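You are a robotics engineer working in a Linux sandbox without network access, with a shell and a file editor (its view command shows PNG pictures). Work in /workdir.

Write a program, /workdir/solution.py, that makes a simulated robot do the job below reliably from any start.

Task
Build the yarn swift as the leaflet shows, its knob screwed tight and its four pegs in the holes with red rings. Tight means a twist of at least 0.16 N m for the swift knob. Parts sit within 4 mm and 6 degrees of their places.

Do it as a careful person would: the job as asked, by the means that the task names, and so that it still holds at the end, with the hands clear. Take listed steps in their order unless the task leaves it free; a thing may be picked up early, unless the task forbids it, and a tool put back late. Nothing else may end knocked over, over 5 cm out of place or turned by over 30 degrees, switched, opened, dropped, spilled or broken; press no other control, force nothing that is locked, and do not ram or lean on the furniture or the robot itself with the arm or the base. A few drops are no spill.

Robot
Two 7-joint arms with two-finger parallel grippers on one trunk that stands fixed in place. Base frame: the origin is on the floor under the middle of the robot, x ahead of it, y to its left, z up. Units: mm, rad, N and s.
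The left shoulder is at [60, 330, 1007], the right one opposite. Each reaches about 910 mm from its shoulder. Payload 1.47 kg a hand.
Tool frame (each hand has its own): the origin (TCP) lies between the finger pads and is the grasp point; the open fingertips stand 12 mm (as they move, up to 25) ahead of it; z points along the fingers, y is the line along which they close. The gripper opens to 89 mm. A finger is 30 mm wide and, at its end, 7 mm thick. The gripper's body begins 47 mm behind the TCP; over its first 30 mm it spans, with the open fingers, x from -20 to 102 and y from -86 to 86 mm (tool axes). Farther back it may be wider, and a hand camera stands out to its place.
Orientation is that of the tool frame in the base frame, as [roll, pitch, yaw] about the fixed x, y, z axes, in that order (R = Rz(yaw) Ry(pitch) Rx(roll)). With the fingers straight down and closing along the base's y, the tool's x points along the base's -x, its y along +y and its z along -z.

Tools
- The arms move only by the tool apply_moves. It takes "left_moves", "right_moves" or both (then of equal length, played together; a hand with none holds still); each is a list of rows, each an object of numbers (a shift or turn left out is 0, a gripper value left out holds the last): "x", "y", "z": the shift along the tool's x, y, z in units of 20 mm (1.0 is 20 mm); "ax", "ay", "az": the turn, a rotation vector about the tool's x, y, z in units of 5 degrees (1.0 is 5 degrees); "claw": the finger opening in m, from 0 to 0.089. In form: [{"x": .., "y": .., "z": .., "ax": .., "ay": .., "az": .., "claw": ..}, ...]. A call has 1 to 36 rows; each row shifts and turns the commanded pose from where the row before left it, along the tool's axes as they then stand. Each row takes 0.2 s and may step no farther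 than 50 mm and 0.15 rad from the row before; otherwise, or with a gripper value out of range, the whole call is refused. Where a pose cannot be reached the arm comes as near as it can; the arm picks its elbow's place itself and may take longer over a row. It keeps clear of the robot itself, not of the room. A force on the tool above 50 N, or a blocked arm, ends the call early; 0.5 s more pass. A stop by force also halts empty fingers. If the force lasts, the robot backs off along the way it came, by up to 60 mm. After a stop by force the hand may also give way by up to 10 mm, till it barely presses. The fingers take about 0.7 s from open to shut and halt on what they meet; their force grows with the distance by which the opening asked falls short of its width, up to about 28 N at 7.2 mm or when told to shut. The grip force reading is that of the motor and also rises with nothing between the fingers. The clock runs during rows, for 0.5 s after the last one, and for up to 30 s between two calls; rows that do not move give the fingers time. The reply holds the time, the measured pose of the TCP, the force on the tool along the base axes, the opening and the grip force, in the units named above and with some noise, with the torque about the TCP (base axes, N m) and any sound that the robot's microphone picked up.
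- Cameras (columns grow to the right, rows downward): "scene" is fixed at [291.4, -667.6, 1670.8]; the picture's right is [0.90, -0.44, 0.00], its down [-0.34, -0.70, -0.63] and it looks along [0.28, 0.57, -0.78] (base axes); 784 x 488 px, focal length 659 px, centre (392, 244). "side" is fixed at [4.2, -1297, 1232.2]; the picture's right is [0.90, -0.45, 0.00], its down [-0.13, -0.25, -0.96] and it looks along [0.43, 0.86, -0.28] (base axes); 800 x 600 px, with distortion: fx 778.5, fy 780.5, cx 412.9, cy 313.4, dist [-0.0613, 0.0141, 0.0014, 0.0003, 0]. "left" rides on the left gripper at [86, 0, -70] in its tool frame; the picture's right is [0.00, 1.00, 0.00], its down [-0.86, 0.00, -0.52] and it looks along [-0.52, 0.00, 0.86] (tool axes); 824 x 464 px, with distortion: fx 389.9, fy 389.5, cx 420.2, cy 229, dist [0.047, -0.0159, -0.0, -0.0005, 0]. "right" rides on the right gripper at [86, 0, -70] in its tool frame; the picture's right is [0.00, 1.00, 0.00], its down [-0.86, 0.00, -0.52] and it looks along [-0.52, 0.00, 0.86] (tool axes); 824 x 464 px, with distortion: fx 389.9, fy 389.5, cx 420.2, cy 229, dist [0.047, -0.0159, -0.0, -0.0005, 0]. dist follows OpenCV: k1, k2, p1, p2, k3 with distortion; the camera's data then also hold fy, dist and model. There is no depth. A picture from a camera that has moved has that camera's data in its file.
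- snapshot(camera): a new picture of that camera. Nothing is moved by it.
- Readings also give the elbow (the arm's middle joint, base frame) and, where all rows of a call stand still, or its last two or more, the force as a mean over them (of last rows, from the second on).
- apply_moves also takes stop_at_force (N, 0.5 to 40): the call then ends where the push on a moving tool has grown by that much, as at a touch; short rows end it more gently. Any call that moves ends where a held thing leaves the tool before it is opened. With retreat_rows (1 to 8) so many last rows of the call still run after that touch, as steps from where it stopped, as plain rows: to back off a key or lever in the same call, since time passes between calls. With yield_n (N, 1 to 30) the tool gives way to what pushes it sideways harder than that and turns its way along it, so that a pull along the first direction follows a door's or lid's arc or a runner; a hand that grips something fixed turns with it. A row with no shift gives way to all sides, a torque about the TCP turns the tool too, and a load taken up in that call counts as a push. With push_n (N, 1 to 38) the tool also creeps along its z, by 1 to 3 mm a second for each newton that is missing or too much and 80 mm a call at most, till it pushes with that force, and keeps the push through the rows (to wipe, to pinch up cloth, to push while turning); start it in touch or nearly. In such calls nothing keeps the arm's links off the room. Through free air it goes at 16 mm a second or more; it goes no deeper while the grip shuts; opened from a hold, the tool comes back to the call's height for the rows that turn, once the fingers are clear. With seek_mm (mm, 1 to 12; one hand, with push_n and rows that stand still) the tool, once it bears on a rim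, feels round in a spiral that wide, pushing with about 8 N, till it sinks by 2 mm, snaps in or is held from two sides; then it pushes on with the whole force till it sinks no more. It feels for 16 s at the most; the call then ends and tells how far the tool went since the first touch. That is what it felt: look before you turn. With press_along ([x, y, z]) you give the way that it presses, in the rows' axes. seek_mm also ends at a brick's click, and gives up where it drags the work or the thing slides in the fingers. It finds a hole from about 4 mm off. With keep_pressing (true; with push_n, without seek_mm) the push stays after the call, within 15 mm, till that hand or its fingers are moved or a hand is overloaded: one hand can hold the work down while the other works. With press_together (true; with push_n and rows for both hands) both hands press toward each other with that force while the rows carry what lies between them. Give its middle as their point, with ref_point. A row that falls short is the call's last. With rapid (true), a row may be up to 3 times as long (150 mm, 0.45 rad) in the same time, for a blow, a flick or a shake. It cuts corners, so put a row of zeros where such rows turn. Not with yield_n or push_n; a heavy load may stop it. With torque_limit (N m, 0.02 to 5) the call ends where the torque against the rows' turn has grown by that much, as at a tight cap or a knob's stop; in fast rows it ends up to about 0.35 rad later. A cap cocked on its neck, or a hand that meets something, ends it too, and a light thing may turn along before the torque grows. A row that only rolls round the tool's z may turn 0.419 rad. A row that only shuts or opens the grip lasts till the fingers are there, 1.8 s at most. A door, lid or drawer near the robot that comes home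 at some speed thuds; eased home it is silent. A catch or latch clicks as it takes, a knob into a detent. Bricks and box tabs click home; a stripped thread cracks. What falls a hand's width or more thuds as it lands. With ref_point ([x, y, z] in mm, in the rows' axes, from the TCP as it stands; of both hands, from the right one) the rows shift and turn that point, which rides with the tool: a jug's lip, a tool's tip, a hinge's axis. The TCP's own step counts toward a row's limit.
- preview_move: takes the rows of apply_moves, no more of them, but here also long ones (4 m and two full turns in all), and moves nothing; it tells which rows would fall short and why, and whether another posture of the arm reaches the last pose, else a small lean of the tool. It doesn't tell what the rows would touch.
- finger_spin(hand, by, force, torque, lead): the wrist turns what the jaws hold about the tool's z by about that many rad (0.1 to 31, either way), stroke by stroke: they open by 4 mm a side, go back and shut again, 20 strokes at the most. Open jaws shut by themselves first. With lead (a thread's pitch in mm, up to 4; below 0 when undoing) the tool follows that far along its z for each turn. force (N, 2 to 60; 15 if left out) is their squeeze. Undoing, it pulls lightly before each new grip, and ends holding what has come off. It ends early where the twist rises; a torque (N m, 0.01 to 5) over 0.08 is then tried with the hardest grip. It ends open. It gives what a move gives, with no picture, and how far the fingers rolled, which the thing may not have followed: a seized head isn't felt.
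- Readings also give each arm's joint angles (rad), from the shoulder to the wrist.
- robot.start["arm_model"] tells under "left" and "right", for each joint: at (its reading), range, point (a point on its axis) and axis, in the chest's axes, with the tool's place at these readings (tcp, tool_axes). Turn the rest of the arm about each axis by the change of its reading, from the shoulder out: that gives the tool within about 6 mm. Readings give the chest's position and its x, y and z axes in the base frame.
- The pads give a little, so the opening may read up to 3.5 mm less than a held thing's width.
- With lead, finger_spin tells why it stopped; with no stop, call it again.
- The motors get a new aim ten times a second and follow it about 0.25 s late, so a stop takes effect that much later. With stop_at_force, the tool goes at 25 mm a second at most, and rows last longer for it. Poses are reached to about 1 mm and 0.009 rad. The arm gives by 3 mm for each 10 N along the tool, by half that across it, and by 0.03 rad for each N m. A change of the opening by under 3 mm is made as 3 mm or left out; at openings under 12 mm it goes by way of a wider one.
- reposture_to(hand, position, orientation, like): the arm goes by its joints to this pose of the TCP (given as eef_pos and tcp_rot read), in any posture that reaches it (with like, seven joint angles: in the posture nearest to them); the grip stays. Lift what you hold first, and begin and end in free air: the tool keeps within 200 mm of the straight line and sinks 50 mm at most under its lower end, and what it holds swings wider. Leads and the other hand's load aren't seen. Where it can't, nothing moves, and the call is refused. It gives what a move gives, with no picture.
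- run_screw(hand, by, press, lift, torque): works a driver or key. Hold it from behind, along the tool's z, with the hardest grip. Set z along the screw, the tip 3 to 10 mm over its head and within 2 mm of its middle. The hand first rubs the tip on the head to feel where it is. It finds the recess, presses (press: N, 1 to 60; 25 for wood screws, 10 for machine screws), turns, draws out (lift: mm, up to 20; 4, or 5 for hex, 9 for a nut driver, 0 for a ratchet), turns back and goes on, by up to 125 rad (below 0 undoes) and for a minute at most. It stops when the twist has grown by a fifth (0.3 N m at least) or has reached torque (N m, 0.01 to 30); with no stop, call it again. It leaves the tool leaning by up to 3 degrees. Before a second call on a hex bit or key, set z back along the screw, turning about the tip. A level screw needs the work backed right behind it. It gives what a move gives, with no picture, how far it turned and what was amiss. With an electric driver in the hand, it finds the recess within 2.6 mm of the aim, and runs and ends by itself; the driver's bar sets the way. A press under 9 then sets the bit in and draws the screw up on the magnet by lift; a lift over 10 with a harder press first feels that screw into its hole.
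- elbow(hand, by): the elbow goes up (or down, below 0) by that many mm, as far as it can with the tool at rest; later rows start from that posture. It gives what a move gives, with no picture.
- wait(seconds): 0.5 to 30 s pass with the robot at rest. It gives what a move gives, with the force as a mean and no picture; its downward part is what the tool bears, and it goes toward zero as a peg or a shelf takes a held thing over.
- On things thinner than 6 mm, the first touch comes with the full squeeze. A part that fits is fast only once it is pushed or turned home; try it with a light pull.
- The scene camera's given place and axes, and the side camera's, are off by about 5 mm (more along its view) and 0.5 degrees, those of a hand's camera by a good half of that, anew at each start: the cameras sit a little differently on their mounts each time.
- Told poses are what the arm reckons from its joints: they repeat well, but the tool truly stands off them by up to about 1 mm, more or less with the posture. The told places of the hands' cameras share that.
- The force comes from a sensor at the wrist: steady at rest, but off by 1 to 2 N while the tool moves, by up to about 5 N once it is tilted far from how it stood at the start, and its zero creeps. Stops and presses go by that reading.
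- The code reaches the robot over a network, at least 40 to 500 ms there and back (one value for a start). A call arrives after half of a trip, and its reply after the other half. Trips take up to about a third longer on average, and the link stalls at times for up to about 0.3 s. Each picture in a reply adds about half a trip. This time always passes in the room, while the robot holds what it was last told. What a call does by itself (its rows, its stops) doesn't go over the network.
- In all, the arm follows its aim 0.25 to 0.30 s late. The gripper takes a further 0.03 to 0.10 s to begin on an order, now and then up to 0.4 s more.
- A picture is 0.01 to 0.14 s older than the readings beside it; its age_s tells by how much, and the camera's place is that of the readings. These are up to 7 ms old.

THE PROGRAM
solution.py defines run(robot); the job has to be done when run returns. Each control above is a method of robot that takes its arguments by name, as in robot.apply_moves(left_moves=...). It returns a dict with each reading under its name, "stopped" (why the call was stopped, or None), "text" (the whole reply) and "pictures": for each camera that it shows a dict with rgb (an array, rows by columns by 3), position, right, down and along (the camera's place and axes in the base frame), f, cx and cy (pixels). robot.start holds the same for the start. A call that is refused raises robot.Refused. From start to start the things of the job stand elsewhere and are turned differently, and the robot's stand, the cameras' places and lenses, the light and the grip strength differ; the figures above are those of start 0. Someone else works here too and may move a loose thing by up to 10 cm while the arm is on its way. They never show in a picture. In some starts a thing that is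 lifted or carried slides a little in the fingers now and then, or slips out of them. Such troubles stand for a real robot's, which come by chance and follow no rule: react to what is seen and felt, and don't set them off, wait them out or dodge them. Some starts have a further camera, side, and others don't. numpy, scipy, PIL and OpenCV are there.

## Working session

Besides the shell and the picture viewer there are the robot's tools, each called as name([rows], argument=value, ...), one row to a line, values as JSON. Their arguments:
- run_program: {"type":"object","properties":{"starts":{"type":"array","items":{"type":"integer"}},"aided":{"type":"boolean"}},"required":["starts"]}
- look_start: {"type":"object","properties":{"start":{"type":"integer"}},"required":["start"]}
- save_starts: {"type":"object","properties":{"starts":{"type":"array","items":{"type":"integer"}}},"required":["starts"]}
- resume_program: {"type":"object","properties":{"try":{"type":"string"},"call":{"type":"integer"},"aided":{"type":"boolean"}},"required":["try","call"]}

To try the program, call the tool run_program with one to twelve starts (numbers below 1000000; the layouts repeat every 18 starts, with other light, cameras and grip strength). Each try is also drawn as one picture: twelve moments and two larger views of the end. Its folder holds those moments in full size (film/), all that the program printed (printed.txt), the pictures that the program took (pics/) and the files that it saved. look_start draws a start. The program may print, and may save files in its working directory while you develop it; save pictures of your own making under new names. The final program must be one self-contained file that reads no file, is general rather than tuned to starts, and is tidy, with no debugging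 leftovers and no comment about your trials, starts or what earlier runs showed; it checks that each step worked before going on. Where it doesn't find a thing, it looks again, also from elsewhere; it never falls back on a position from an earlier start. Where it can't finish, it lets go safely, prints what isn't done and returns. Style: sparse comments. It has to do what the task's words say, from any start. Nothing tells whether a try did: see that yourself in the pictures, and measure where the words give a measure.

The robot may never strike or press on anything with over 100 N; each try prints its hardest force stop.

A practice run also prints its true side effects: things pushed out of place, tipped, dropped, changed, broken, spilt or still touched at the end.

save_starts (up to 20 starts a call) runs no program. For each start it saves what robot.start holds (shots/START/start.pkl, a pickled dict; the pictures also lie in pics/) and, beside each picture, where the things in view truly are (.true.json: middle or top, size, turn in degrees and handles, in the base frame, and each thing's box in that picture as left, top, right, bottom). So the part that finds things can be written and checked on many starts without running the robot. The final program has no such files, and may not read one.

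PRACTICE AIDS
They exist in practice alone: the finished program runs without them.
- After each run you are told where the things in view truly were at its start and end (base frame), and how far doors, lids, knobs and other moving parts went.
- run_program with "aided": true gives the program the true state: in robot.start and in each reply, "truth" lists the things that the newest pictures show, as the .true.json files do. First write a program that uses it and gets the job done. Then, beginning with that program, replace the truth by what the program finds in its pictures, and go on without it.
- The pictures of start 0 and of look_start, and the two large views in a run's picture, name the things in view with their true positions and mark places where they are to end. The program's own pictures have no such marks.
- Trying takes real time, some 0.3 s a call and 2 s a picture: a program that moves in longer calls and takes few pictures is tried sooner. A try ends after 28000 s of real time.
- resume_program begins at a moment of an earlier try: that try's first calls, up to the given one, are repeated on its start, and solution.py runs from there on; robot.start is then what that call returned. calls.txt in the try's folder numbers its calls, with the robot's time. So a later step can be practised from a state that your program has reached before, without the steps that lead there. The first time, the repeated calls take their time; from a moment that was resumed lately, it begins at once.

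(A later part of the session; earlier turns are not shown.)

```bash
cd /workdir; cat src/f_bench.py
```

```text
GAP = 7.0
MARGINS = {0: 60, 4: 16, 8: 6, 12: 3, 18: 1.5, 28: 0.7}


def holds(kind):
    """The tool's frames on a part: high up on a standing peg, else with the fingertips just above its underside."""
    if kind is PEG:
        return [Frame(UP * (kind.height - 30), facing(0, tilt)) for tilt in (0, 10, 20, 30)]
    fallen = kind is not kind.upright
    tilts = (-22,) if fallen and not kind.long else (0,) if fallen or kind is KNOB else (0, 10, 20, -10)
    offsets = (-23,) if kind.upright is PEG else (-37, -50, -65, -100, 37, 50, 100) if kind.long else (0,)
    found = []
    for heading, tilt, offset in itertools.product((0, 180) if fallen and kind.long else (0,), tilts, offsets):
        axes = facing(heading, tilt)
        pad = np.array([offset, 0, 3 - (fingertips(kind.width) - 15) * axes[2, 2] + 15 * abs(axes[2, 0])])
        found.append(Frame(pad - 15 * axes[:, 2], axes))
    return found


class Bench:
    """What stands where on the table. Built parts are given in the swift's frame; tried lists the present step's grasps."""

    def __init__(self):
        self.grid = Grid((180, -760), (1060, 600), 4.0)
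        self.fine, self.coarse = (Grid((260, -720), (900, 560), step) for step in (3.0, 5.0))
        self.z = self.swift = self.clutter = None
        self.loose, self.built, self.tried = [], [Part(BASE, Frame(np.zeros(3)))], []

    @property
    def parts(self):
        return self.loose + [part.on(self.swift) for part in self.built]

    @property
    def next(self):
        """The kind of part that goes on next, if any."""
        return (*STEPS, None)[len(self.built) - 1]

    def count(self, kind):
        return sum(part.kind is kind for part in self.built)

    def missing(self, kind):
        return STEPS.count(kind) - sum(part.kind.upright is kind for part in self.loose + self.built)

    def seats(self):
        """Where on the swift the next part may go."""
        kind, last = self.next, self.built[-1].frame.yaw
        if kind is not PEG:
            return [Frame.level(UP * kind.seat, yaw) for yaw in ((0, 90) if kind is LOWER else (last + 90,))]
        holes = [Frame.level(at(RED * way(angle), PEG.seat), angle) for angle in (0.0, 90.0, 180.0, 270.0)]
        return [hole for hole in holes if all(apart(hole.origin, part.frame.origin) > 20 for part in self.built)]

    def sits(self, views, kind, seat):
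        """Whether the views show the part in its seat; the knob counts anywhere on the stud."""
        frame = self.swift.carry(seat)
        if kind is PEG:
            return peg_shows(views, Part(PEG, frame))
        found, play = locate(views, kind, [frame], SEATED, 7, 0.4), 10 if kind is KNOB else 4.5
        return found is not None and apart(found.origin, frame.origin) < 4 and abs(frame.into(found.origin)[2]) < play

    def follow_swift(self, views, arm=None):
        """Finds the swift anew: by its base, or by a bar, if possible the one that points along arm. Tells if it did."""
        bars = [part for part in self.built if part.kind.long]
        kind = LOWER if bars else BASE
        arm = arm if len(bars) == 2 and arm is not None else bars[0].frame.yaw if bars else 0.0

        def guesses():
            if self.swift:
                yield from (self.swift.carry(Frame.level(UP * kind.seat, arm + 90 * k)) for k in range(max(1, len(bars))))
            if bars:
                yield from spot_bars(views, self.z + kind.seat)
            else:
                yield from (Frame(at(p, self.z)) for p in self.grid.discs(views, View.walnut, BASE_R, self.z + 25))
        for guess in guesses():
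            frame = locate(views, kind, [guess])
            if frame:
                yaw = self.swift.yaw if self.swift else 0.0
                turn = wrap(frame.yaw - yaw - arm, 180 / len(bars)) if bars else 0.0
                self.swift = Frame.level(at(frame.origin, self.z), yaw + turn)
                return True
        return False

    def take_stock(self, views):
        """Finds what is on the swift, the loose parts and whatever else is in the way. Tells whether all parts are found."""
        self.built, self.loose = [part for part in self.built if part.kind is not PEG], []
        if self.next is LOWER:
            for bar in spot_bars(views, self.z + LOWER.seat)[:1]:
                self.swift = Frame.level(self.swift.origin, bar.yaw)
        self.built += [Part(self.next, seat) for seat in self.seats() if self.sits(views, self.next, seat)]
        for kind in filter(self.missing, LAYS):
            self.note(views, matches(views, self.upright(views, kind), overall=0.62))
        bars, wood = (BEECH,), (BEECH, WALNUT)
        searches = ((RING, self.tipped, ()), (LOWER, self.lying, bars), (UPPER, self.lying, bars), (PEG, self.tipped, wood),
                    (PEG, self.lying, wood), (KNOB, self.resting, bars), (KNOB, self.perched, ()))
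        for kind, guess, masked in searches:
            if self.missing(kind):
                bodies = [body for part in self.parts if part.kind.colour in masked for body in part.bodies(2)]
                rest = [view.behind(bodies) for view in views]
                self.note(rest, matches(rest, guess(rest, kind), None if kind is KNOB else FREE, 10, overall=0.45))
        self.map_clutter(views)
        return not any(map(self.missing, STEPS))

    def note(self, views, found):
        """Adds the missing parts among these matches, each as level unless it clearly leans."""
        for part in found:
            kind, frame = part.kind, part.frame
            known = any(other.kind.material is kind.material and other.contains(part.middle) for other in self.parts)
            if self.missing(kind.upright) and not known and (kind.upright is not PEG or peg_shows(views, part)):
                level, met, _ = fit(views, kind.shape, Frame.level(at(part.middle, self.z + kind.stand), frame.yaw), kind.slack, 4)
                self.loose.append(Part(kind, level) if met > 0.8 * fit(views, kind.shape, frame, NUDGED, 2)[1] else part)

    def upright(self, views, kind):
        """Guesses at parts of this kind that stand the right way up."""
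        if kind.long:
            return [Part(either, bar) for bar in spot_bars(views, self.z) for either in filter(self.missing, (LOWER, UPPER))]
        if kind is PEG:
            rods = self.fine.rods(views, PEG.material, self.z + np.linspace(45, 105, 4))
            return [Part(PEG, Frame(at(p, self.z + PEG.stand))) for p in rods[:8]]
        return [Part(kind, Frame(p)) for p in self.spots(views, kind, 0)]

    def spots(self, views, kind, height):
        """Where a small round part shows with its underside this high above the table."""
        return [at(p, self.z + height) for p in self.fine.discs(views, kind.material, kind.width / 2, self.z + height + 10)[:6]]

    def resting(self, views, kind, height=0.0):
        """Guesses at a small round part on any of its sides."""
        return [Part(lay, Frame.level(p, turn))
                for p in self.spots(views, kind, height) for lay in LAYS[kind] for turn in range(0, 360 // len(lay.turns), 45)]

    def perched(self, views, kind):
        """Guesses at a small round part that has landed on the base or the cross."""
        return [guess for height in (BASE_H, LOWER.seat + BAR_H) for guess in self.resting(views, kind, height)
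                if 10 < apart(guess.middle, self.swift.origin) < BAR_HALF]

    def tipped(self, views, kind):
        """Guesses at a ring or a peg that may lean."""
        if kind is PEG:
            guesses = self.upright(views, kind)
            middles = [guess.middle for guess in guesses]
        else:
            guesses = self.resting(views, kind)
            middles = [p + UP * 10 for height in (12, 30, 65) for p in self.spots(views, kind, height)]
        leaning = [Frame(p, facing(turn, 22, 180)).lifted(-kind.height / 2) for p in middles for turn in range(0, 360, 60)]
        return guesses + [Part(kind, frame) for frame in leaning]

    def lying(self, views, kind):
        """Guesses at a long part that lies in any way: the best rough matches, shifted along themselves."""
        guesses = []
        for middle, heading, pitch in self.coarse.stretches(views, LAYS[kind][-1], self.z):
            lines = [Frame(middle, facing(heading, pitch, 180 + roll)) for roll in (0, -30, 30)]
            lines.append(Frame.level(at(middle, self.z + 11), heading))
            guesses += [Part(lay, line.carry(Frame.level(-UP * lay.height / 2, turn)))
                        for line in lines for lay in LAYS[kind] for turn in ((0,) if lay is kind else (0, 180))]
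        guesses = [Part(part.kind, part.frame.carry(Frame([share * part.kind.length, 0, 0])))
                   for part in matches(views, guesses, FREE, 10, 0.3)[:4] for share in np.linspace(-0.12, 0.12, 5)]
        return guesses + (self.upright(views, kind) if kind.long else [])

    def map_clutter(self, views):
        """Heights of the things that are no parts: low where the table is covered, tall for rods, and the leaflet's slope."""
        views = [view.behind(body for part in self.parts for body in part.bodies(2)) for view in views]
        bare, thing, count = self.grid.consensus(views, (View.bare, View.thing), [self.z])
        covered = (bare < 0.4) & (count > 0.3)
        low = ndimage.binary_opening(covered & (thing > 0.4), np.ones((3, 3)))
        wood, count = self.grid.consensus(views, (View.beech,), self.z + np.linspace(80, 160, 5))
        depth, along, _ = np.moveaxis(self.leaflet(covered).into(self.grid.points), -1, 0)
        slope = np.clip(1.4 * (depth + 10), 0, 275) * (np.abs(along) < 230)
        self.clutter = np.maximum(low * np.where((wood > 0.5) & (count > 0.8), 200, 35), slope)

    def leaflet(self, covered):
        """The leaflet's foot: a long straight edge beyond the swift, with bare table before it."""
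        window, options = Grid((-120, -240), (121, 241), self.grid.step).points, []
        x, y, _ = np.moveaxis(self.grid.points - self.swift.origin, -1, 0)
        beyond = (x > 0) & (np.abs(y) < 400)
        for yaw in np.arange(-24.0, 25, 2):
            depth, along, _ = np.moveaxis(Frame.level(np.zeros(3), yaw).into(window), -1, 0)
            kernel = np.sign(depth) * (np.abs(depth) < 24) * (np.abs(along) < 210)
            score = cv2.filter2D(covered.astype(np.float32), -1, kernel) * beyond
            options.append((score.max(), yaw, *self.grid.points.reshape(-1, 3)[score.argmax()]))
        _, yaw, *foot = max(options)
        return Frame.level(foot, yaw)

    def floor(self, *without):
        """The height of whatever is topmost in each cell."""
        top = self.z + self.clutter
        for part, placed in zip(self.loose + self.built, self.parts):
            for body in placed.bodies() if part not in without else ():
                top = np.where(self.grid.cover(body), np.maximum(top, body[:, 2].max()), top)
        return top

    def turned(self, by):
        """The bench as it would be with the cross turned."""
        bench = copy.copy(self)
        bench.swift = Frame.level(self.swift.origin, self.swift.yaw + by)
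        return bench

    def arms(self):
        return [self.swift.carry(Frame.level(np.zeros(3), turn)) for turn in (0, 90, 180, 270)]

    def gap(self, obstacles):
        """How near the four arms of the whole cross come to these cells."""
        room = ndimage.distance_transform_edt(~obstacles) * self.grid.step
        return min(self.grid.read(room, arm.out(LOWER.points[LOWER.points[:, 0] > 70])).min() for arm in self.arms())

    def lack(self, floor, poses, points):
        """How much higher the tool must be at each pose for each of these points of it to clear the floor."""
        world = poses[:, None, :3] + points @ facing(*poses.T[3:]).transpose(0, 2, 1)
        return self.grid.read(floor, world) - world[..., 2]

    def route(self, hand, goal):
        """Poses that lead up, across and down to the goal, clear of everything."""
        start = hand.pose
        count = int(np.max(np.abs(goal - start) / [28, 28, np.inf, 7, 7, 7])) + 2
        path = np.linspace(start, goal, count)
        points = np.vstack([hand_points(hand.opening), *(hand.held.bodies() if hand.held else ())])
        need = path[:, 2] + self.lack(self.grid.widen(self.floor(), 20) + 18, path, points).max(1)
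        z = np.maximum(ndimage.maximum_filter1d(need, 3), path[:, 2])
        path[:, 2] = np.minimum(np.maximum.accumulate(z), np.maximum.accumulate(z[::-1])[::-1])
        return [path[0], *path, path[-1], goal]


class Planner:
    """Rates the ways in which a hand can hold a part at a given place."""

    def __init__(self, bench, *without):
        floor = bench.floor(*without)
        self.bench, self.floors = bench, {margin: bench.grid.widen(floor, margin) for margin in MARGINS}

    def rate(self, hand, kind, poses):
        """The cost of each pose. Room round the hand counts most, then reach, then an easy wrist."""
        turns, points = np.abs(poses[:, 3] - hand.azimuth(poses)), hand_points(kind.width + 2 * GAP)
        hits = {margin: np.sum(self.bench.lack(floor, poses, points) > 0, 1) for margin, floor in self.floors.items()}
        cost = 4 * hits[0] + sum(weight * (hits[margin] > 0) for margin, weight in MARGINS.items())
        cost += (turns / 90) ** 2 + 20 * ramp(turns, 120, 150) + np.abs(poses[:, 4]) / 8
        cost += 6 * ramp(apart(poses, hand.shoulder), 380, 250)
        cost += 3 * ramp(hand.spare(raised(poses, self.bench.z + 265 - poses[0, 2])), 15, -25)
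        cost += sum(20 * ramp(np.linalg.norm(poses - pose, axis=1), 50, 0) for pose in self.bench.tried)
        return cost + 1000 * (hand.spare(raised(poses, 85)) < 3) + 1000 * (turns > 150)

    def best(self, hand, kind, frame, hold):
        """The lowest cost of a hold, and the part's frame turned to suit it. A long part is best held near its middle."""
        spins = Rotation.from_rotvec(np.outer(kind.turns, UP), degrees=True).as_matrix()
        cost = self.rate(hand, kind, hand.pose_of(Frame(frame.out(spins @ hold.origin), frame.axes @ spins @ hold.axes)))
        ahead = hold.inverse.origin[0]
        cost += kind.long * (abs(ahead) / 5 + 3 * (ahead < 0) + 15 * (abs(ahead) > 80))
        return cost.min(), Frame(frame.origin, frame.axes @ spins[cost.argmin()])
```

```bash
cd /workdir; cat src/g_job.py
```

```text
LOOKOUTS = {'left': [(480, 40, 20), (660, 40, 31), (540, 270, 31)], 'right': [(480, -150, 20), (660, -150, 31), (540, -370, 31)]}
HIGH, MEETING = 1020, (450, 0, 1060)
KNOB_TORQUE = 0.25
ACROSS = (0, 2, -2, 0, 3.5, -3.5)


class Job:
    def __init__(self, robot):
        self.robot, self.bench = robot, Bench()
        self.hands = [Hand(robot, 'left'), Hand(robot, 'right')]
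        self.home, self.socket, self.tight = None, None, False

    def other(self, hand):
        return self.hands[hand is self.hands[0]]

    def travel(self, hand, goal, **options):
        if not hand.held and max(hand.pose[2], goal[2]) > HIGH - 10:
            if hand.pose[2] < HIGH - 10:
                hand.move(raised(hand.pose, HIGH - hand.pose[2]))
            hand.swing([*goal[:2], max(goal[2], HIGH), *goal[3:]])
        for _ in range(3):
            poses = self.bench.route(hand, goal) if self.bench.clutter is not None else [goal]
            if not hand.move(*poses, **options):
                return
            self.check_grip(hand)
        raise Trouble(f'the {hand.side} hand does not get through')

    def park(self, hand):
        pose = np.array([400, 480 * hand.sign, 1040, 0, 0, 0])
        if np.linalg.norm(hand.pose - pose) > 10:
            self.travel(hand, pose)

    def check_grip(self, hand):
        if hand.held and hand.opening < 5:
            name, hand.held = hand.held.kind.name, None
            raise Trouble(f'the {name} has slipped out of the fingers')

    def height(self, hand):
        """How high the held part is above the table."""
        self.check_grip(hand)
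        return hand.load.origin[2] - self.bench.z

    def look(self, hand):
        view = hand.look()
        self.check_grip(hand)
        return view.behind(hand.held.on(hand.tool).bodies(1.5)) if hand.held else view

    def look_at(self, hand, part, hold):
        """A look at a part that is to be taken, without the others that stand before it."""
        view = self.look(hand)
        before = np.linalg.norm(part.frame.out(hold.origin) - view.place) - 25
        others = [body for other in self.bench.parts if other is not part for body in other.bodies(1.5)]
        return view.behind(body for body in others if np.linalg.norm(body - view.place, axis=1).min() < before)

    def look_ahead(self, hand):
        """A look that also finds anew how the part sits in the fingers."""
        view, load, kind = hand.look(), hand.load, hand.held.kind
        self.check_grip(hand)
        if kind.upright is PEG:
            frame = fit([view.unmasked()], kind.shape, load, (FIXED, 2, FIXED, FIXED, FIXED, FIXED), 3)[0]
        else:
            slides = [Frame(load.origin - UP * drop, load.axes) for drop in (0, 4, 8, 12)]
            frame = locate([view], kind, slides, (3, 2, 8, 0.3, 3, 0.5) if kind.long else (1, 2, 8, 0.3, 1, FIXED), 4, 0.33)
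        if not frame:
            raise Trouble(f'the {kind.name} has shifted in the fingers')
        hand.held.frame = hand.tool.relative(frame)
        return view.behind(hand.held.on(hand.tool).bodies(1.5))

    def tour(self, stops):
        """Each hand in turn looks from its stops while the other one waits aside."""
        views = []
        for hand in self.hands:
            for pose in stops(hand):
                self.travel(hand, np.r_[pose, 0.0], claw=89)
                views.append(self.look(hand))
            self.park(hand)
        return views

    def find_table(self, views):
        """Looks at the bars from all sides, which gives the table's height and the cameras' true mounts."""
        heights = [end[1, 2] for view in views for end in bar_ends(view)]
        bars = spot_bars(views, np.median(heights) - BAR_H)[:2] if heights else []

        def stops(hand):
            middle = min((bar.origin for bar in bars), key=lambda p: apart(p, hand.shoulder))
            spot = hand.shoulder + way(hand.azimuth(middle)) * np.clip(apart(middle, hand.shoulder), 380, 550)
            return [(*spot[:2], middle[2] + 230, hand.azimuth(middle) + turn, 0) for turn in (-100, 0, 100)]
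        if bars:
            views += self.tour(stops)
            rough = calibrate(views, bars[0].origin[2])
            self.bench.z = rough and calibrate(views, rough)

    def survey(self):
        """Looks over the table, and again with the cameras turned aside while anything is missing."""
        bench, views = self.bench, []
        for turn in (0, 55, -55):
            views += self.tour(lambda hand: [(x, y, HIGH, turn, tilt) for x, y, tilt in LOOKOUTS[hand.side]])
            if bench.z is None:
                self.find_table(views)
            found = bench.z is not None and bench.follow_swift(views)
            if found and bench.take_stock(views):
                break
        if not found:
            raise Trouble('the base or the arms of the swift are not seen')

    def ease(self, planner, kind, frame):
        """The cost of the best way for either hand to hold a part here."""
        return min(planner.best(hand, kind, frame, hold)[0] for hand in self.hands for hold in holds(kind))

    def plan_cross(self):
        """Settles on the turn of the cross that keeps it clear of the pegs, the knob and the leaflet, with its holes in reach."""
        bench, planner = self.bench, Planner(self.bench)
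        tall = bench.floor(*(part for part in bench.loose if part.kind.upright is LOWER)) > bench.z + LOWER.seat - 6
        for part in bench.loose:
            tall |= bench.grid.cover(part.bodies()[0]) & (part.kind is KNOB)

        def cost(option):
            holes = [arm.carry(Frame([RED, 0, PEG.seat])) for arm in option.arms()]
            return 600 / (option.gap(tall) + 4) + sum(self.ease(planner, PEG, hole) for hole in holes)
        bench.swift = min((bench.turned(yaw - bench.swift.yaw) for yaw in range(0, 90, 5)), key=cost).swift

    def make_room(self, part):
        """Has the cross turned aside, as far as it is free to turn, if it keeps the hands from this part."""
        bench = self.bench
        tall = bench.floor(*bench.built) > bench.z + LOWER.seat - 6

        def cost(turn):
            planner = Planner(bench.turned(turn), part)
            covered = bench.grid.read(planner.floors[4], part.frame.out(part.kind.points)).max() > bench.z + LOWER.seat
            return self.ease(planner, part.kind, part.frame) + 100 * covered + abs(turn) / 10
        if bench.count(LOWER) and cost(0) > 40:
            least = np.clip(bench.gap(tall), 4, 7)
            sweeps = (itertools.takewhile(lambda turn: bench.turned(turn).gap(tall) >= least, range(step, 11 * step, step))
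                      for step in (5, -5))
            turn = min(itertools.chain([0], *sweeps), key=cost)
            if cost(turn) < cost(0) - 40:
                self.turn_cross(turn)

    def turn_cross(self, by):
        """Straddles one of its arms with the open fingers and pushes it round."""
        bench, planner = self.bench, Planner(self.bench, *self.bench.built[:4])
        arms = [part.frame.yaw + side for part in bench.built if part.kind.long for side in (0, 180)]
        turns = np.linspace(0, by + 4 * np.sign(by), 8)
        arcs = [(hand, np.array([hand.pose_of(bench.turned(arm + turn).swift.lifted(LOWER.seat).carry(hold)) for turn in turns]))
                for hand in self.hands for arm in arms for hold in holds(LOWER) if abs(hold.origin[0]) > 80]
        hand, poses = min(arcs, key=lambda arc: planner.rate(arc[0], LOWER, arc[1]).max())
        self.park(self.other(hand))
        self.travel(hand, raised(poses[0], 40), claw=LOWER.width + 2 * GAP)
        if not hand.sink(40, 6):
            hand.move(*poses, poses[-1], stop_at_force=8)
        hand.shift(UP * 70)
        bench.swift = bench.turned(by).swift
        raise Trouble('the cross had to be turned aside')

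    def choose(self, parts, seats=()):
        """One of these loose parts, with the hand and hold that suit both its place now and a seat."""
        bench, kind = self.bench, parts[0].kind
        ways, planner = list(itertools.product(self.hands, holds(kind))), Planner(bench, *bench.built[:4])
        puts = [[planner.best(hand, kind, bench.swift.carry(seat), hold)[0] for hand, hold in ways] for seat in seats]
        planners = {part: Planner(bench, part) for part in parts}
        picks = [[planners[part].best(hand, kind, part.frame, hold) for hand, hold in ways] for part in parts]
        costs = np.array([[cost for cost, _ in row] for row in picks])[:, None] + (puts or 0)
        pairs = zip(*linear_sum_assignment(costs.min(2)))
        i, j = min(pairs, key=lambda pair: costs[pair].min() + apart(parts[pair[0]].frame.origin, bench.swift.origin) / 8)
        k = costs[i, j].argmin()
        if costs[i, j, k] > 1000:
            raise Trouble(f'the {kind.name} or its seat is out of reach')
        parts[i].frame = picks[i][k][1]
        return parts[i], *ways[k], seats[j:j + 1]

    def reach(self, hand, part, hold):
        """Brings the open fingers round a part, and makes sure at the end that it is still there."""
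        kind, up = part.kind, part.frame.axes[:, 2]
        self.bench.tried.append(hand.pose_of(part.frame.carry(hold)))
        self.travel(hand, hand.pose_of(part.frame.lifted(80).carry(hold)), claw=kind.width + 2 * GAP)
        frame = locate([self.look_at(hand, part, hold)], kind, [part.frame], least=0.4)
        if not frame:
            raise Trouble(f'the {kind.name} is not where it was')
        part.frame = frame
        hand.settle(frame.lifted(80).carry(hold))
        hand.sink(80, 6, up=up)
        if frame.into(hand.tool.origin)[2] > hold.origin[2] + 4 or not stands_at(self.look_at(hand, part, hold), kind, frame):
            hand.shift(up * 70)
            raise Trouble(f'the {kind.name} is not between the fingers')

    def grasp(self, hand, part, hold):
        self.reach(hand, part, hold)
        hand.grip(0)
        if abs(hand.opening - part.kind.width + 1) > 4:
            self.let_go(hand, part.kind, part.frame.axes[:, 2])
            raise Trouble(f'the fingers do not close squarely on the {part.kind.name}')
        hand.held = Part(part.kind, Frame(hand.tool.into(part.frame.origin) * [1, 0, 1], hold.axes.T))

    def pick(self, hand, part, hold):
        self.park(self.other(hand))
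        self.grasp(hand, part, hold)
        if part.kind.upright is PEG or not self.home:
            self.home = part.frame
        if part.kind is PEG:
            self.socket = hand.load
        self.bench.loose.remove(part)
        hand.shift(UP * 30, 5)
        self.check_grip(hand)

    def let_go(self, hand, kind, up=UP):
        hand.held = None
        hand.grip(kind.width + 2 * GAP)
        hand.shift(up * 70)

    def put_back(self, hand):
        """Sets the held part down where it was taken from; an upright peg goes into the hole in its block."""
        kind, hold = hand.held.kind, hand.held.frame.inverse
        socket = self.socket if kind is PEG else None
        frame = socket or Planner(self.bench).best(hand, kind, self.home, hold)[1]
        self.travel(hand, raised(hand.pose_of(frame.carry(hold)), 50))
        for _ in range(3 if socket else 0):
            hand.bring(socket.lifted(TENON_H + 6))
            hand.sink(TENON_H + 6, 4)
            if self.height(hand) > PEG.stand + 4:
                hand.press(8, seek_mm=3)
            if self.height(hand) < PEG.stand + 4:
                break
        hand.sink(self.height(hand) - kind.stand + 8, 5)
        self.let_go(hand, kind)

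    def tip_over(self, hand):
        """Lays a fallen ring or knob down with the hand tilted far back, so that it comes to rest on its next side."""
        kind = hand.held.kind.upright
        hand.held = Part(kind, Frame(hand.held.middle, facing(0, 50).T).lifted(-kind.height / 2))
        self.put_back(hand)
        raise Trouble(f'the {kind.name} had to be turned over')

    def hand_over(self, giver):
        """Rights a fallen bar or peg: both hands lean toward each other, and the free one takes it from what is to be its top."""
        taker, lying = self.other(giver), giver.held.kind
        kind, top = lying.upright, lying.lay.axes[:, 2]
        half = np.arccos(np.clip(top[2], -1, 1)) / 2
        sides = [(0, side * giver.sign * np.sin(half), np.cos(half)) for side in (1, -1)]
        axes = Rotation.align_vectors([*sides, (1, 0, 0)], [UP, top, giver.held.frame.axes[0]], [1, 1, 0.01])[0].as_matrix()
        self.travel(giver, giver.pose_of(Frame(MEETING, axes).carry(giver.held.frame.inverse)))
        self.look_ahead(giver)
        frame, planner = giver.load.carry(lying.lay), Planner(self.bench, *self.bench.built[:4])
        seats, options = [self.bench.swift.carry(seat) for seat in self.bench.seats()], []
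        for hold in holds(kind):
            cost, turned = planner.best(taker, kind, frame, hold)
            if abs(giver.tool.into(turned.out(hold.origin))[0]) > 40:
                options.append((cost + min(planner.best(taker, kind, seat, hold)[0] for seat in seats), turned, hold))
        _, frame, hold = min(options, key=lambda option: option[0])
        self.grasp(taker, Part(kind, frame), hold)
        self.let_go(giver, lying, giver.load.axes[:, 2])
        self.park(giver)
        return taker

    def present(self, hand, seat, above):
        """Looks at the held part and its seat, from higher up if need be. Gives the part's frame this far above the seat."""
        bench, kind = self.bench, hand.held.kind
        cost, frame = Planner(bench, *bench.built[:4]).best(hand, kind, bench.swift.carry(seat), hand.held.frame.inverse)
        if cost > 1000:
            raise Trouble(f'the seat of the {kind.name} is out of reach')
        turned, height = bench.swift.relative(frame), above + 20
        for _ in range(4):
            before = bench.swift.carry(turned)
            self.travel(hand, hand.pose_of(before.lifted(height).carry(hand.held.frame.inverse)))
            found = bench.follow_swift([self.look_ahead(hand)], seat.yaw)
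            frame = bench.swift.carry(turned)
            if found and apart(frame.origin, before.origin) < 12:
                return frame.lifted(above)
            height = above + 20 if found else height + 35
        raise Trouble('the swift is not where it was')

    def thread(self, hand, seat):
        """Lowers a ring or a bar down the spindle, feeling lightly for the way wherever it catches."""
        kind = hand.held.kind
        for _ in range(4):
            hand.bring(self.present(hand, seat, STUD_H + 5 - kind.seat))
            for feel in (True, True, False):
                hand.sink(self.height(hand) - kind.seat + 4, 2.5, 1.2)
                if self.height(hand) < kind.seat + 4:
                    return
                if feel:
                    hand.press(3 if kind.long else 6, seek_mm=2)
            hand.shift(UP * (STUD_H + 10 - self.height(hand)), 4)
        raise Trouble(f'the {kind.name} does not go down the spindle')

    def screw(self, hand, seat):
        """Sets the knob on the stud and starts it; it is let go only once it holds against a light pull."""
        for attempt in range(4):
            hand.bring(self.present(hand, seat, STUD_H + 8 - KNOB.seat))
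            free = hand.force[2]
            hand.sink(16, 4)
            if attempt:
                hand.press(6, seek_mm=3)
            hand.move(hand.pose - [0, 0, 0, 50, 0, 0], push_n=4)
            start = self.height(hand)
            while self.height(hand) < start + 3 and not hand.shift(UP):
                if hand.force[2] < free - 1.5:
                    return self.tighten(hand)
            hand.shift(UP * 12, 3)
        raise Trouble('the knob does not go onto the stud')

    def tighten(self, hand):
        heading, hand.held = hand.pose[3], None
        hand.grip(KNOB.width + 2 * GAP)
        for _ in range(9):
            hand.move([*hand.aim.origin, heading, 0, 0])
            hand.spin(by=2 * np.pi, force=15, torque=KNOB_TORQUE, lead=1)
            if hand.reply['stopped']:
                break
        self.tight = 'rose to the torque' in str(hand.reply['stopped'])
        if not self.tight:
            self.let_go(hand, KNOB)
            raise Trouble('the knob does not come tight')

    def slide_in(self, hand, start, seat, across):
        """Lands the peg's tenon just outside the hole and slides it inward till it drops in. Tells whether it did."""
        hole = seat.lifted(TENON_H)
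        hand.bring(Frame(start.origin + hole.axes @ [3, across, 0], start.axes))
        free = hand.force

        def tip():
            self.check_grip(hand)
            return hole.into(hand.load.origin)

        def felt():
            return (hand.force - free) @ hole.axes
        if hand.shift(-UP * 22.5, 2, stop_at_force=6):
            hand.rest()
        while felt()[2] < 1.6 and tip()[2] > -10 and not hand.shift(-UP * 0.8):
            pass
        if tip()[2] > 1:
            hand.held.frame.origin -= tip()[2] * hand.tool.axes[2]
        while felt()[2] > 1.0 and felt()[0] < 3.5 and tip()[0] > -3.5 and not hand.shift(hole.axes @ [-0.7, 0, 0]):
            pass
        hand.sink(tip()[2] + TENON_H + 5, 4)
        if tip()[2] < 1.5 - TENON_H:
            hand.shift(UP * max(0, -1 - TENON_H - tip()[2]))
            return True
        hand.shift(UP * 20, 4)
        return False

    def plug(self, hand, seat):
        for across in ACROSS:
            start = self.present(hand, seat, TENON_H + 20)
            if self.slide_in(hand, start, self.bench.swift.carry(seat), across):
                return
        raise Trouble('the peg does not go into its hole')

    def fetch(self, kind):
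        """Gets a part of this kind upright into a hand. Gives the hand and the seats that are meant for it."""
        bench = self.bench
        parts = [part for part in bench.loose if part.kind.upright is kind]
        if not parts:
            raise Trouble(f'no {kind.name} is seen lying about')
        fallen = [part for part in parts if part.kind is not kind]
        part, hand, hold, seats = self.choose(fallen[:1]) if fallen else self.choose(parts, bench.seats())
        self.make_room(part)
        self.pick(hand, part, hold)
        if fallen and not part.kind.long:
            self.tip_over(hand)
        return (self.hand_over(hand), bench.seats()) if fallen else (hand, seats)

    def add(self, kind):
        """Puts the next part on the swift and looks that it sits."""
        bench = self.bench
        if kind is LOWER:
            self.plan_cross()
        hand, seats = self.fetch(kind)
        hold, planner = hand.held.frame.inverse, Planner(bench, *bench.built[:4])
        seat = min(seats, key=lambda seat: planner.best(hand, kind, bench.swift.carry(seat), hold)[0])
        {KNOB: self.screw, PEG: self.plug}.get(kind, self.thread)(hand, seat)
        self.let_go(hand, kind)
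        bench.built.append(Part(kind, seat))
        bench.tried, self.home = [], None
        view = self.look(hand)
        bench.follow_swift([view], seat.yaw)
        if not bench.sits([view], kind, seat):
            bench.loose.append(bench.built.pop().on(bench.swift))
            raise Trouble(f'the {kind.name} is not seen in its seat')

    def tighten_again(self):
        part, hand, hold, _ = self.choose([Part(KNOB, self.bench.swift.lifted(KNOB.seat + 3))])
        self.reach(hand, part, hold)
        self.tighten(hand)
        self.let_go(hand, KNOB)

    def withdraw(self):
        """Parks the hands. What they hold is put back first."""
        for hand in sorted(self.hands, key=lambda hand: hand.held is not None):
            if hand.held:
                self.put_back(hand)
            self.park(hand)

    def build(self):
        """Works in rounds that begin with a survey and end at any failure. Tells whether a survey showed the swift whole."""
        bench, rounds = self.bench, collections.Counter()
        while max(rounds.values(), default=0) < 8:
            try:
                self.withdraw()
                self.survey()
                if bench.count(KNOB) and not self.tight:
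                    self.tighten_again()
                elif not bench.next:
                    return True
                while bench.next:
                    self.add(bench.next)
            except Exception as trouble:
                print(f'Setback: {trouble}.')
            rounds[len(bench.built)] += 1
        return False

    def give_up(self):
        for _ in range(3):
            try:
                self.withdraw()
            except Exception as trouble:
                print(f'Setback: {trouble}.')
        missing = collections.Counter(kind.name for kind in STEPS[len(self.bench.built) - 1:])
        left = [f'putting on {count} x {name}' for name, count in missing.items()] + ['tightening the knob'] * (not self.tight)
        print(f"Not done: {', '.join(left) or 'the last check'}.")


def run(robot):
    job = Job(robot)
    if job.build():
        print('The swift is built, its knob is tight and its four pegs are in the red-ringed holes.')
    else:
        job.give_up()
```

```bash
cd /workdir; cat src/a_base.py; diff old/src_v9/g_job.py src/g_job.py
```

```text
"""Builds the yarn swift: bearing ring, lower arm, upper arm, knob, then four pegs in the red-ringed holes."""
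import collections
import copy
import itertools

import cv2
import numpy as np
from scipy import ndimage
from scipy.optimize import least_squares, linear_sum_assignment
from scipy.spatial import ConvexHull
from scipy.spatial.transform import Rotation

# Sizes of the parts in mm. The swift's arms are called bars here, to tell them from the robot's.
BASE_R, BASE_H, SHOULDER_H, STUD_H, RING_H = 71.9, 30.0, 67.0, 76.0, 16.0
BAR_HALF, BAR_R, BAR_H, NOTCH_R, NOTCH_H = 165.0, 14.0, 20.0, 14.5, 10.0
HOLE_R, MARK_R, GREEN, RED, BLUE = 5.4, 11.1, 85.0, 117.0, 149.0
TENON_H, BLOCK_H = 14.0, 24.0
UP = np.array([0.0, 0.0, 1.0])


class Trouble(Exception):
    """A step went wrong; it may be tried again."""


def way(angle):
    angle = np.radians(angle)
    return np.stack([np.cos(angle), np.sin(angle), np.zeros_like(angle)], -1)


def bearing(v):
    return np.degrees(np.arctan2(v[..., 1], v[..., 0]))


def wrap(angle, period=360.0):
    return (angle + period / 2) % period - period / 2


def apart(a, b):
    return np.hypot(a[..., 0] - b[..., 0], a[..., 1] - b[..., 1])


def unit(v):
    return v / np.linalg.norm(v, axis=-1, keepdims=True)


def at(p, z):
    return np.array([p[0], p[1], z], float)


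def ramp(x, low, high):
    return np.clip((x - low) / (high - low), 0, 1)


def facing(heading, tilt=0.0, lean=0.0):
    """Tool axes: fingers down and the camera on the side of heading; tilt swings the fingers that way, lean to the left."""
    return Rotation.from_euler('ZYX', np.stack(np.broadcast_arrays(heading, -tilt, 180 + lean), -1), degrees=True).as_matrix()


def raised(poses, by):
    return poses + np.r_[0, 0, by, 0, 0, 0]


def fingertips(opening):
    """How far the fingertips stand ahead of the TCP."""
    return np.sqrt(55 ** 2 - (opening / 2 - 9) ** 2) - 30


class Frame:
    """A place and three axes."""

    def __init__(self, origin, axes=None):
        self.origin = np.array(origin, float)
        self.axes = np.eye(3) if axes is None else axes

    @classmethod
    def level(cls, origin, yaw=0.0):
        return cls(origin, Rotation.from_euler('z', yaw, degrees=True).as_matrix())

    @classmethod
    def posed(cls, pose):
        return cls(pose[:3], facing(*pose[3:]))

    def out(self, points):
        return self.origin + np.asarray(points, float) @ self.axes.T

    def into(self, points):
        return (points - self.origin) @ self.axes

    def carry(self, frame):
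        return Frame(self.out(frame.origin), self.axes @ frame.axes)

    def lifted(self, by):
        return Frame(self.out(UP * by), self.axes)

    def relative(self, frame):
        return Frame(self.into(frame.origin), self.axes.T @ frame.axes)

    @property
    def inverse(self):
        return self.relative(Frame(np.zeros(3)))

    @property
    def yaw(self):
        return bearing(self.axes[:, 0])
3a4
> ACROSS = (0, 2, -2, 0, 3.5, -3.5)
10c11
<         self.home, self.tight = None, False
---
>         self.home, self.socket, self.tight = None, None, False
73c74
<                 self.travel(hand, np.r_[pose, 0.0], claw=None if hand.held else 89)
---
>                 self.travel(hand, np.r_[pose, 0.0], claw=89)
197a199,200
>         if part.kind is PEG:
>             self.socket = hand.load
207a211
>         """Sets the held part down where it was taken from; an upright peg goes into the hole in its block."""
209c213,214
<         frame = Planner(self.bench).best(hand, kind, self.home, hold)[1]
---
>         socket = self.socket if kind is PEG else None
>         frame = socket or Planner(self.bench).best(hand, kind, self.home, hold)[1]
211c216,223
<         hand.sink(58, 5)
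---
>         for _ in range(3 if socket else 0):
>             hand.bring(socket.lifted(TENON_H + 6))
>             hand.sink(TENON_H + 6, 4)
>             if self.height(hand) > PEG.stand + 4:
>                 hand.press(8, seek_mm=3)
>             if self.height(hand) < PEG.stand + 4:
>                 break
>         hand.sink(self.height(hand) - kind.stand + 8, 5)
243c255
<         """Brings the held part well over its seat, looks at both, and gives the tool's frame for this height above the seat."""
---
>         """Looks at the held part and its seat, from higher up if need be. Gives the part's frame this far above the seat."""
248,249c260,261
<         turned = bench.swift.relative(frame)
<         for _ in range(3):
---
>         turned, height = bench.swift.relative(frame), above + 20
>         for _ in range(4):
251,253c263,264
<             self.travel(hand, hand.pose_of(before.lifted(above + 20).carry(hand.held.frame.inverse)))
<             if not bench.follow_swift([self.look_ahead(hand)], seat.yaw):
<                 raise Trouble('the swift is not where it was')
---
>             self.travel(hand, hand.pose_of(before.lifted(height).carry(hand.held.frame.inverse)))
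>             found = bench.follow_swift([self.look_ahead(hand)], seat.yaw)
255,257c266,269
<             if apart(frame.origin, before.origin) < 12:
<                 return frame.lifted(above).carry(hand.held.frame.inverse)
<         raise Trouble('the swift does not stay put')
---
>             if found and apart(frame.origin, before.origin) < 12:
>                 return frame.lifted(above)
>             height = above + 20 if found else height + 35
>         raise Trouble('the swift is not where it was')
263c275
<             hand.settle(self.present(hand, seat, STUD_H + 5 - kind.seat), hand.held.frame.origin)
---
>             hand.bring(self.present(hand, seat, STUD_H + 5 - kind.seat))
276c288
<             hand.settle(self.present(hand, seat, STUD_H + 8 - KNOB.seat), hand.held.frame.origin)
---
>             hand.bring(self.present(hand, seat, STUD_H + 8 - KNOB.seat))
301a314,340
>     def slide_in(self, hand, start, seat, across):
>         """Lands the peg's tenon just outside the hole and slides it inward till it drops in. Tells whether it did."""
>         hole = seat.lifted(TENON_H)
>         hand.bring(Frame(start.origin + hole.axes @ [3, across, 0], start.axes))
>         free = hand.force
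> 
>         def tip():
>             self.check_grip(hand)
>             return hole.into(hand.load.origin)
> 
>         def felt():
>             return (hand.force - free) @ hole.axes
>         if hand.shift(-UP * 22.5, 2, stop_at_force=6):
>             hand.rest()
>         while felt()[2] < 1.6 and tip()[2] > -10 and not hand.shift(-UP * 0.8):
>             pass
>         if tip()[2] > 1:
>             hand.held.frame.origin -= tip()[2] * hand.tool.axes[2]
>         while felt()[2] > 1.0 and felt()[0] < 3.5 and tip()[0] > -3.5 and not hand.shift(hole.axes @ [-0.7, 0, 0]):
>             pass
>         hand.sink(tip()[2] + TENON_H + 5, 4)
>         if tip()[2] < 1.5 - TENON_H:
>             hand.shift(UP * max(0, -1 - TENON_H - tip()[2]))
>             return True
>         hand.shift(UP * 20, 4)
>         return False
> 
303,325c342,344
<         """Lands the peg's tenon just outside the hole and slides it inward till it drops in."""
<         for across in (0, 2, -2, 0, 3.5, -3.5):
<             goal = self.present(hand, seat, TENON_H + 20)
<             hole = self.bench.swift.carry(seat).lifted(TENON_H)
<             hand.settle(Frame(goal.origin + hole.axes @ [3, across, 0], goal.axes), hand.held.frame.origin)
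<             free = hand.force
< 
<             def tip():
<                 self.check_grip(hand)
<                 return hole.into(hand.load.origin)
< 
<             def felt():
<                 return (hand.force - free) @ hole.axes
<             hand.shift(-UP * 22.5, 2, stop_at_force=6)
<             while felt()[2] < 1.6 and tip()[2] > -10 and not hand.shift(-UP * 0.8):
<                 pass
<             if tip()[2] > 1:
<                 hand.held.frame.origin -= tip()[2] * hand.tool.axes[2]
<             while felt()[2] > 1.0 and felt()[0] < 3.5 and tip()[0] > -3.5 and not hand.shift(hole.axes @ [-0.7, 0, 0]):
<                 pass
<             hand.sink(tip()[2] + TENON_H + 5, 4)
<             if tip()[2] < 1.5 - TENON_H:
<                 hand.shift(UP * max(0, -1 - TENON_H - tip()[2]))
---
>         for across in ACROSS:
>             start = self.present(hand, seat, TENON_H + 20)
>             if self.slide_in(hand, start, self.bench.swift.carry(seat), across):
327d345
<             hand.shift(UP * 20, 4)
333,335d350
<         for hand in self.hands:
<             if hand.held:
<                 return hand, bench.seats()
371,372c386,387
<     def withdraw(self, *keep):
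<         """Parks the hands. What they hold is put back first, unless it is of a kind to keep."""
---
>     def withdraw(self):
>         """Parks the hands. What they hold is put back first."""
374c389
<             if hand.held and hand.held.kind not in keep:
---
>             if hand.held:
383c398
<                 self.withdraw(PEG)
---
>                 self.withdraw()
```

```bash
cd /workdir; cat dev/x16.py dev/x17.py dev/ed.py dev/sum.sh dev/trace.py
```

```text
# ---- development: every peg is refused once at its seat (all looks fail), the next time only the first look fails ----
_follow = Bench.follow_swift
FAKE = dict(n=0)
def follow_swift(self, views, arm=None):
    held = any(h.held and h.held.kind is PEG for h in JOB.hands)
    if held and len(views) == 1:
        FAKE['n'] += 1
        k = FAKE.setdefault(len(self.built), FAKE['n'])
        if FAKE['n'] - k < (6 if len(self.built) % 2 else 5):
            keep = self.swift; log('    fake miss; really', _follow(self, views, arm)); self.swift = keep
            return False
    return _follow(self, views, arm)
Bench.follow_swift = follow_swift
traced(Job, 'slide_in')


# ---- development: take each peg, carry it to the swift, put it back ----
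def build(self):
    bench = self.bench
    for rnd in range(2):
        self.withdraw(); self.survey()
        for part in [p for p in bench.loose if p.kind is PEG]:
            try:
                part, hand, hold, _ = self.choose([part])
                self.pick(hand, part, hold)
                self.travel(hand, np.r_[bench.swift.origin[:2], bench.z + 220, 0, 0, 0])
                self.look_ahead(hand)
                self.put_back(hand)
                bench.loose.append(part)
                self.look(hand)
                t = min((t for t in self.robot.truth if t['name'] == 'swift peg'), key=lambda t: apart(np.array(t['centre']), part.frame.origin))
                log('!! back', t['centre'], t['tilt'], 'moved', np.array(t['centre'])[:2] - part.frame.origin[:2])
            except Exception as e:
                print('Setback', e)
    self.withdraw()
    return True
Job.build = build
def sub(f,a,b):
    f='/workdir/src/'+[x for x in __import__('os').listdir('/workdir/src') if x.startswith(f+'_')][0] if len(f)==1 else f
    s=open(f).read(); assert s.count(a)==1,(f,a,s.count(a)); open(f,'w').write(s.replace(a,b))
#!/bin/bash
# sum.sh RUN : printed lines, slides and seeks of each start of a run
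for d in /workdir/runs/$1*; do echo "== $(basename $d) seeks $(grep -c seek_mm $d/trace.txt) presents $(grep -c '> present' $d/trace.txt)"; grep -n -e '^!!' -e 'left the tool' $d/trace.txt | cut -c1-150; grep 'held .* off(tool)' $d/trace.txt | python3 -c "
import sys,re
last=None
for l in sys.stdin:
    m=re.search(r'call (\d+) held (.*) off\(tool\) \[(.*)\] tilt (\d+)',l); v=[float(x) for x in m[3].split()]
    if (max(map(abs,v))>2.4 or int(m[4])>1) and m[2]!=last: print('   slide',m[1],m[2],v,m[4]); last=m[2]
"; done


# ---- development trace ----
import pickle, sys
np.set_printoptions(suppress=True, precision=1, linewidth=250)
LOG = open('trace.txt', 'w')
STATE = dict(calls=0, pics=0, looks=[])
def log(*a): print(*a, file=LOG, flush=True)
def tag(kind): return kind.name + ('' if kind is kind.upright else '/%d' % LAYS[kind.upright].index(kind))
class Spy:
    def __init__(self, robot): self.r = robot; self.start = robot.start; self.Refused = robot.Refused; self.truth = []
    def __getattr__(self, name):
        def call(**k):
            out = getattr(self.r, name)(**k); STATE['calls'] += 1
            if 'truth' in out and name == 'snapshot': self.truth = out['truth']
            if name == 'snapshot': STATE['pics'] += 1; STATE['pic'] = out['pictures'][k['camera']]
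            if name in ('apply_moves', 'finger_spin'):
                side = k.get('hand') or ('left' if 'left_moves' in k else 'right')
                opts = {a: b for a, b in k.items() if not a.endswith('moves') and a not in ('press_along', 'hand')}
                extra = [l for l in out['text'].split('\n') if not l.startswith(('left_', 'right_', 'chest', 't:', 'stopped')) and l.strip() and 'joints allow' not in l]
                log('  #%d %.0fs %s' % (STATE['calls'], out['t'], side[0]), np.array(out[side + '_eef_pos']), 'F', np.array(out.get(side + '_mean force', out[side + '_contact_force'])), 'op', out[side + '_opening'], opts or '', (out['stopped'] or '').replace('the force on the tool changed by as much as was asked','FORCE').replace('stopped in ','').split('; the commanded')[0][:160], ' | '.join(extra)[:260])
            return out
        return call
def traced(cls, name):
    inner = getattr(cls, name)
    def outer(self, *a, **k):
        log(f'> {name}', *[getattr(x, 'side', None) or getattr(x, 'name', None) or '' for x in a], '(after call %d)' % STATE['calls'])
        return inner(self, *a, **k)
    setattr(cls, name, outer)
for n in ('survey', 'add', 'pick', 'present', 'let_go', 'put_back', 'hand_over', 'tighten'): traced(Job, n)
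_look = Hand.look
def look(self):
    v = _look(self); T = self.robot.truth
    STATE['looks'].append(dict(pic={k: x for k, x in STATE['pic'].items() if k != 'rgb'}, side=self.side, call=STATE['calls'], tool=(self.tool.origin, self.tool.axes), opening=self.opening, mount=self.camera.mount, table=self.camera.table, truth=T,
        held=self.held and (tag(self.held.kind), self.held.frame.origin, self.held.frame.axes), z=JOB.bench.z, swift=JOB.bench.swift and (JOB.bench.swift.origin, JOB.bench.swift.yaw)))
    note = ''
    if self.held and T:
        c = self.load.out(UP * self.held.kind.height / 2); t = min(T, key=lambda t: np.linalg.norm(t['centre'] - c))
        note = f"held {t['name']} off(tool) {(t['centre'] - c) @ self.tool.axes} tilt {t['tilt']}"
    log('  pic', STATE['pics'], 'call', STATE['calls'], note, 'j', self.read('joint angles'))
    return v
Hand.look = look
_fit = fit
def fit(views, shape, frame, slack, reach):
    out = _fit(views, shape, frame, slack, reach)
    if getattr(shape, '__name__', '').endswith('shape') and slack is not NUDGED: log('    fit', tag(shape.__self__), len(views), out[0].origin, '%.1f' % out[0].yaw, 'moved', frame.into(out[0].origin), 'lean %.1f' % np.degrees(np.arccos(min(1, out[0].axes[2, 2]))), '%d/%d' % out[1:])
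    return out
_print = print
def print(*a, **k):
    _print(*a, **k)
    if 'file' not in k: _print('!!', *a, file=LOG, flush=True)
_ahead = Job.look_ahead
def look_ahead(self, hand):
    before = hand.held.frame; v = _ahead(self, hand); d = before.relative(hand.held.frame)
    log('    in hand', d.origin, Rotation.from_matrix(d.axes).as_rotvec(degrees=True)); return v
Job.look_ahead = look_ahead
_init = Job.__init__
def init(self, robot):
    global JOB
    JOB = self; _init(self, Spy(robot))
Job.__init__ = init
_main = run
def run(robot):
    try: _main(robot)
    finally: pickle.dump(STATE['looks'], open('looks.pkl', 'wb'))
_agree = agreement
def agreement(views, shape, frame):
    out = _agree(views, shape, frame); met, vis = np.transpose(out); log('      agree', 'marks' if shape.__name__ != 'shape' else '', '%.2f' % np.max(met / (vis + 15)), '%.0f' % (met.sum() - 0.3 * vis.sum()), '%d/%d' % (met.sum(), vis.sum())); return out
_stock = Bench.take_stock
def take_stock(self, views):
    out = _stock(self, views); log('= stock', len(views), len(self.built), [(tag(p.kind), p.middle.round().tolist(), round(p.frame.yaw)) for p in self.loose]); return out
Bench.take_stock = take_stock
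_swing = Hand.swing
def swing(self, pose):
    t, j = self.reply['t'], self.read('joint angles'); out = _swing(self, pose)
    log('  swing', self.side, out, np.array(pose), j, '->', self.read('joint angles'), '%.0fs' % (self.reply['t'] - t), 'off', self.tool.origin - self.aim.origin, self.reply['stopped'] or ''); return out
Hand.swing = swing
```

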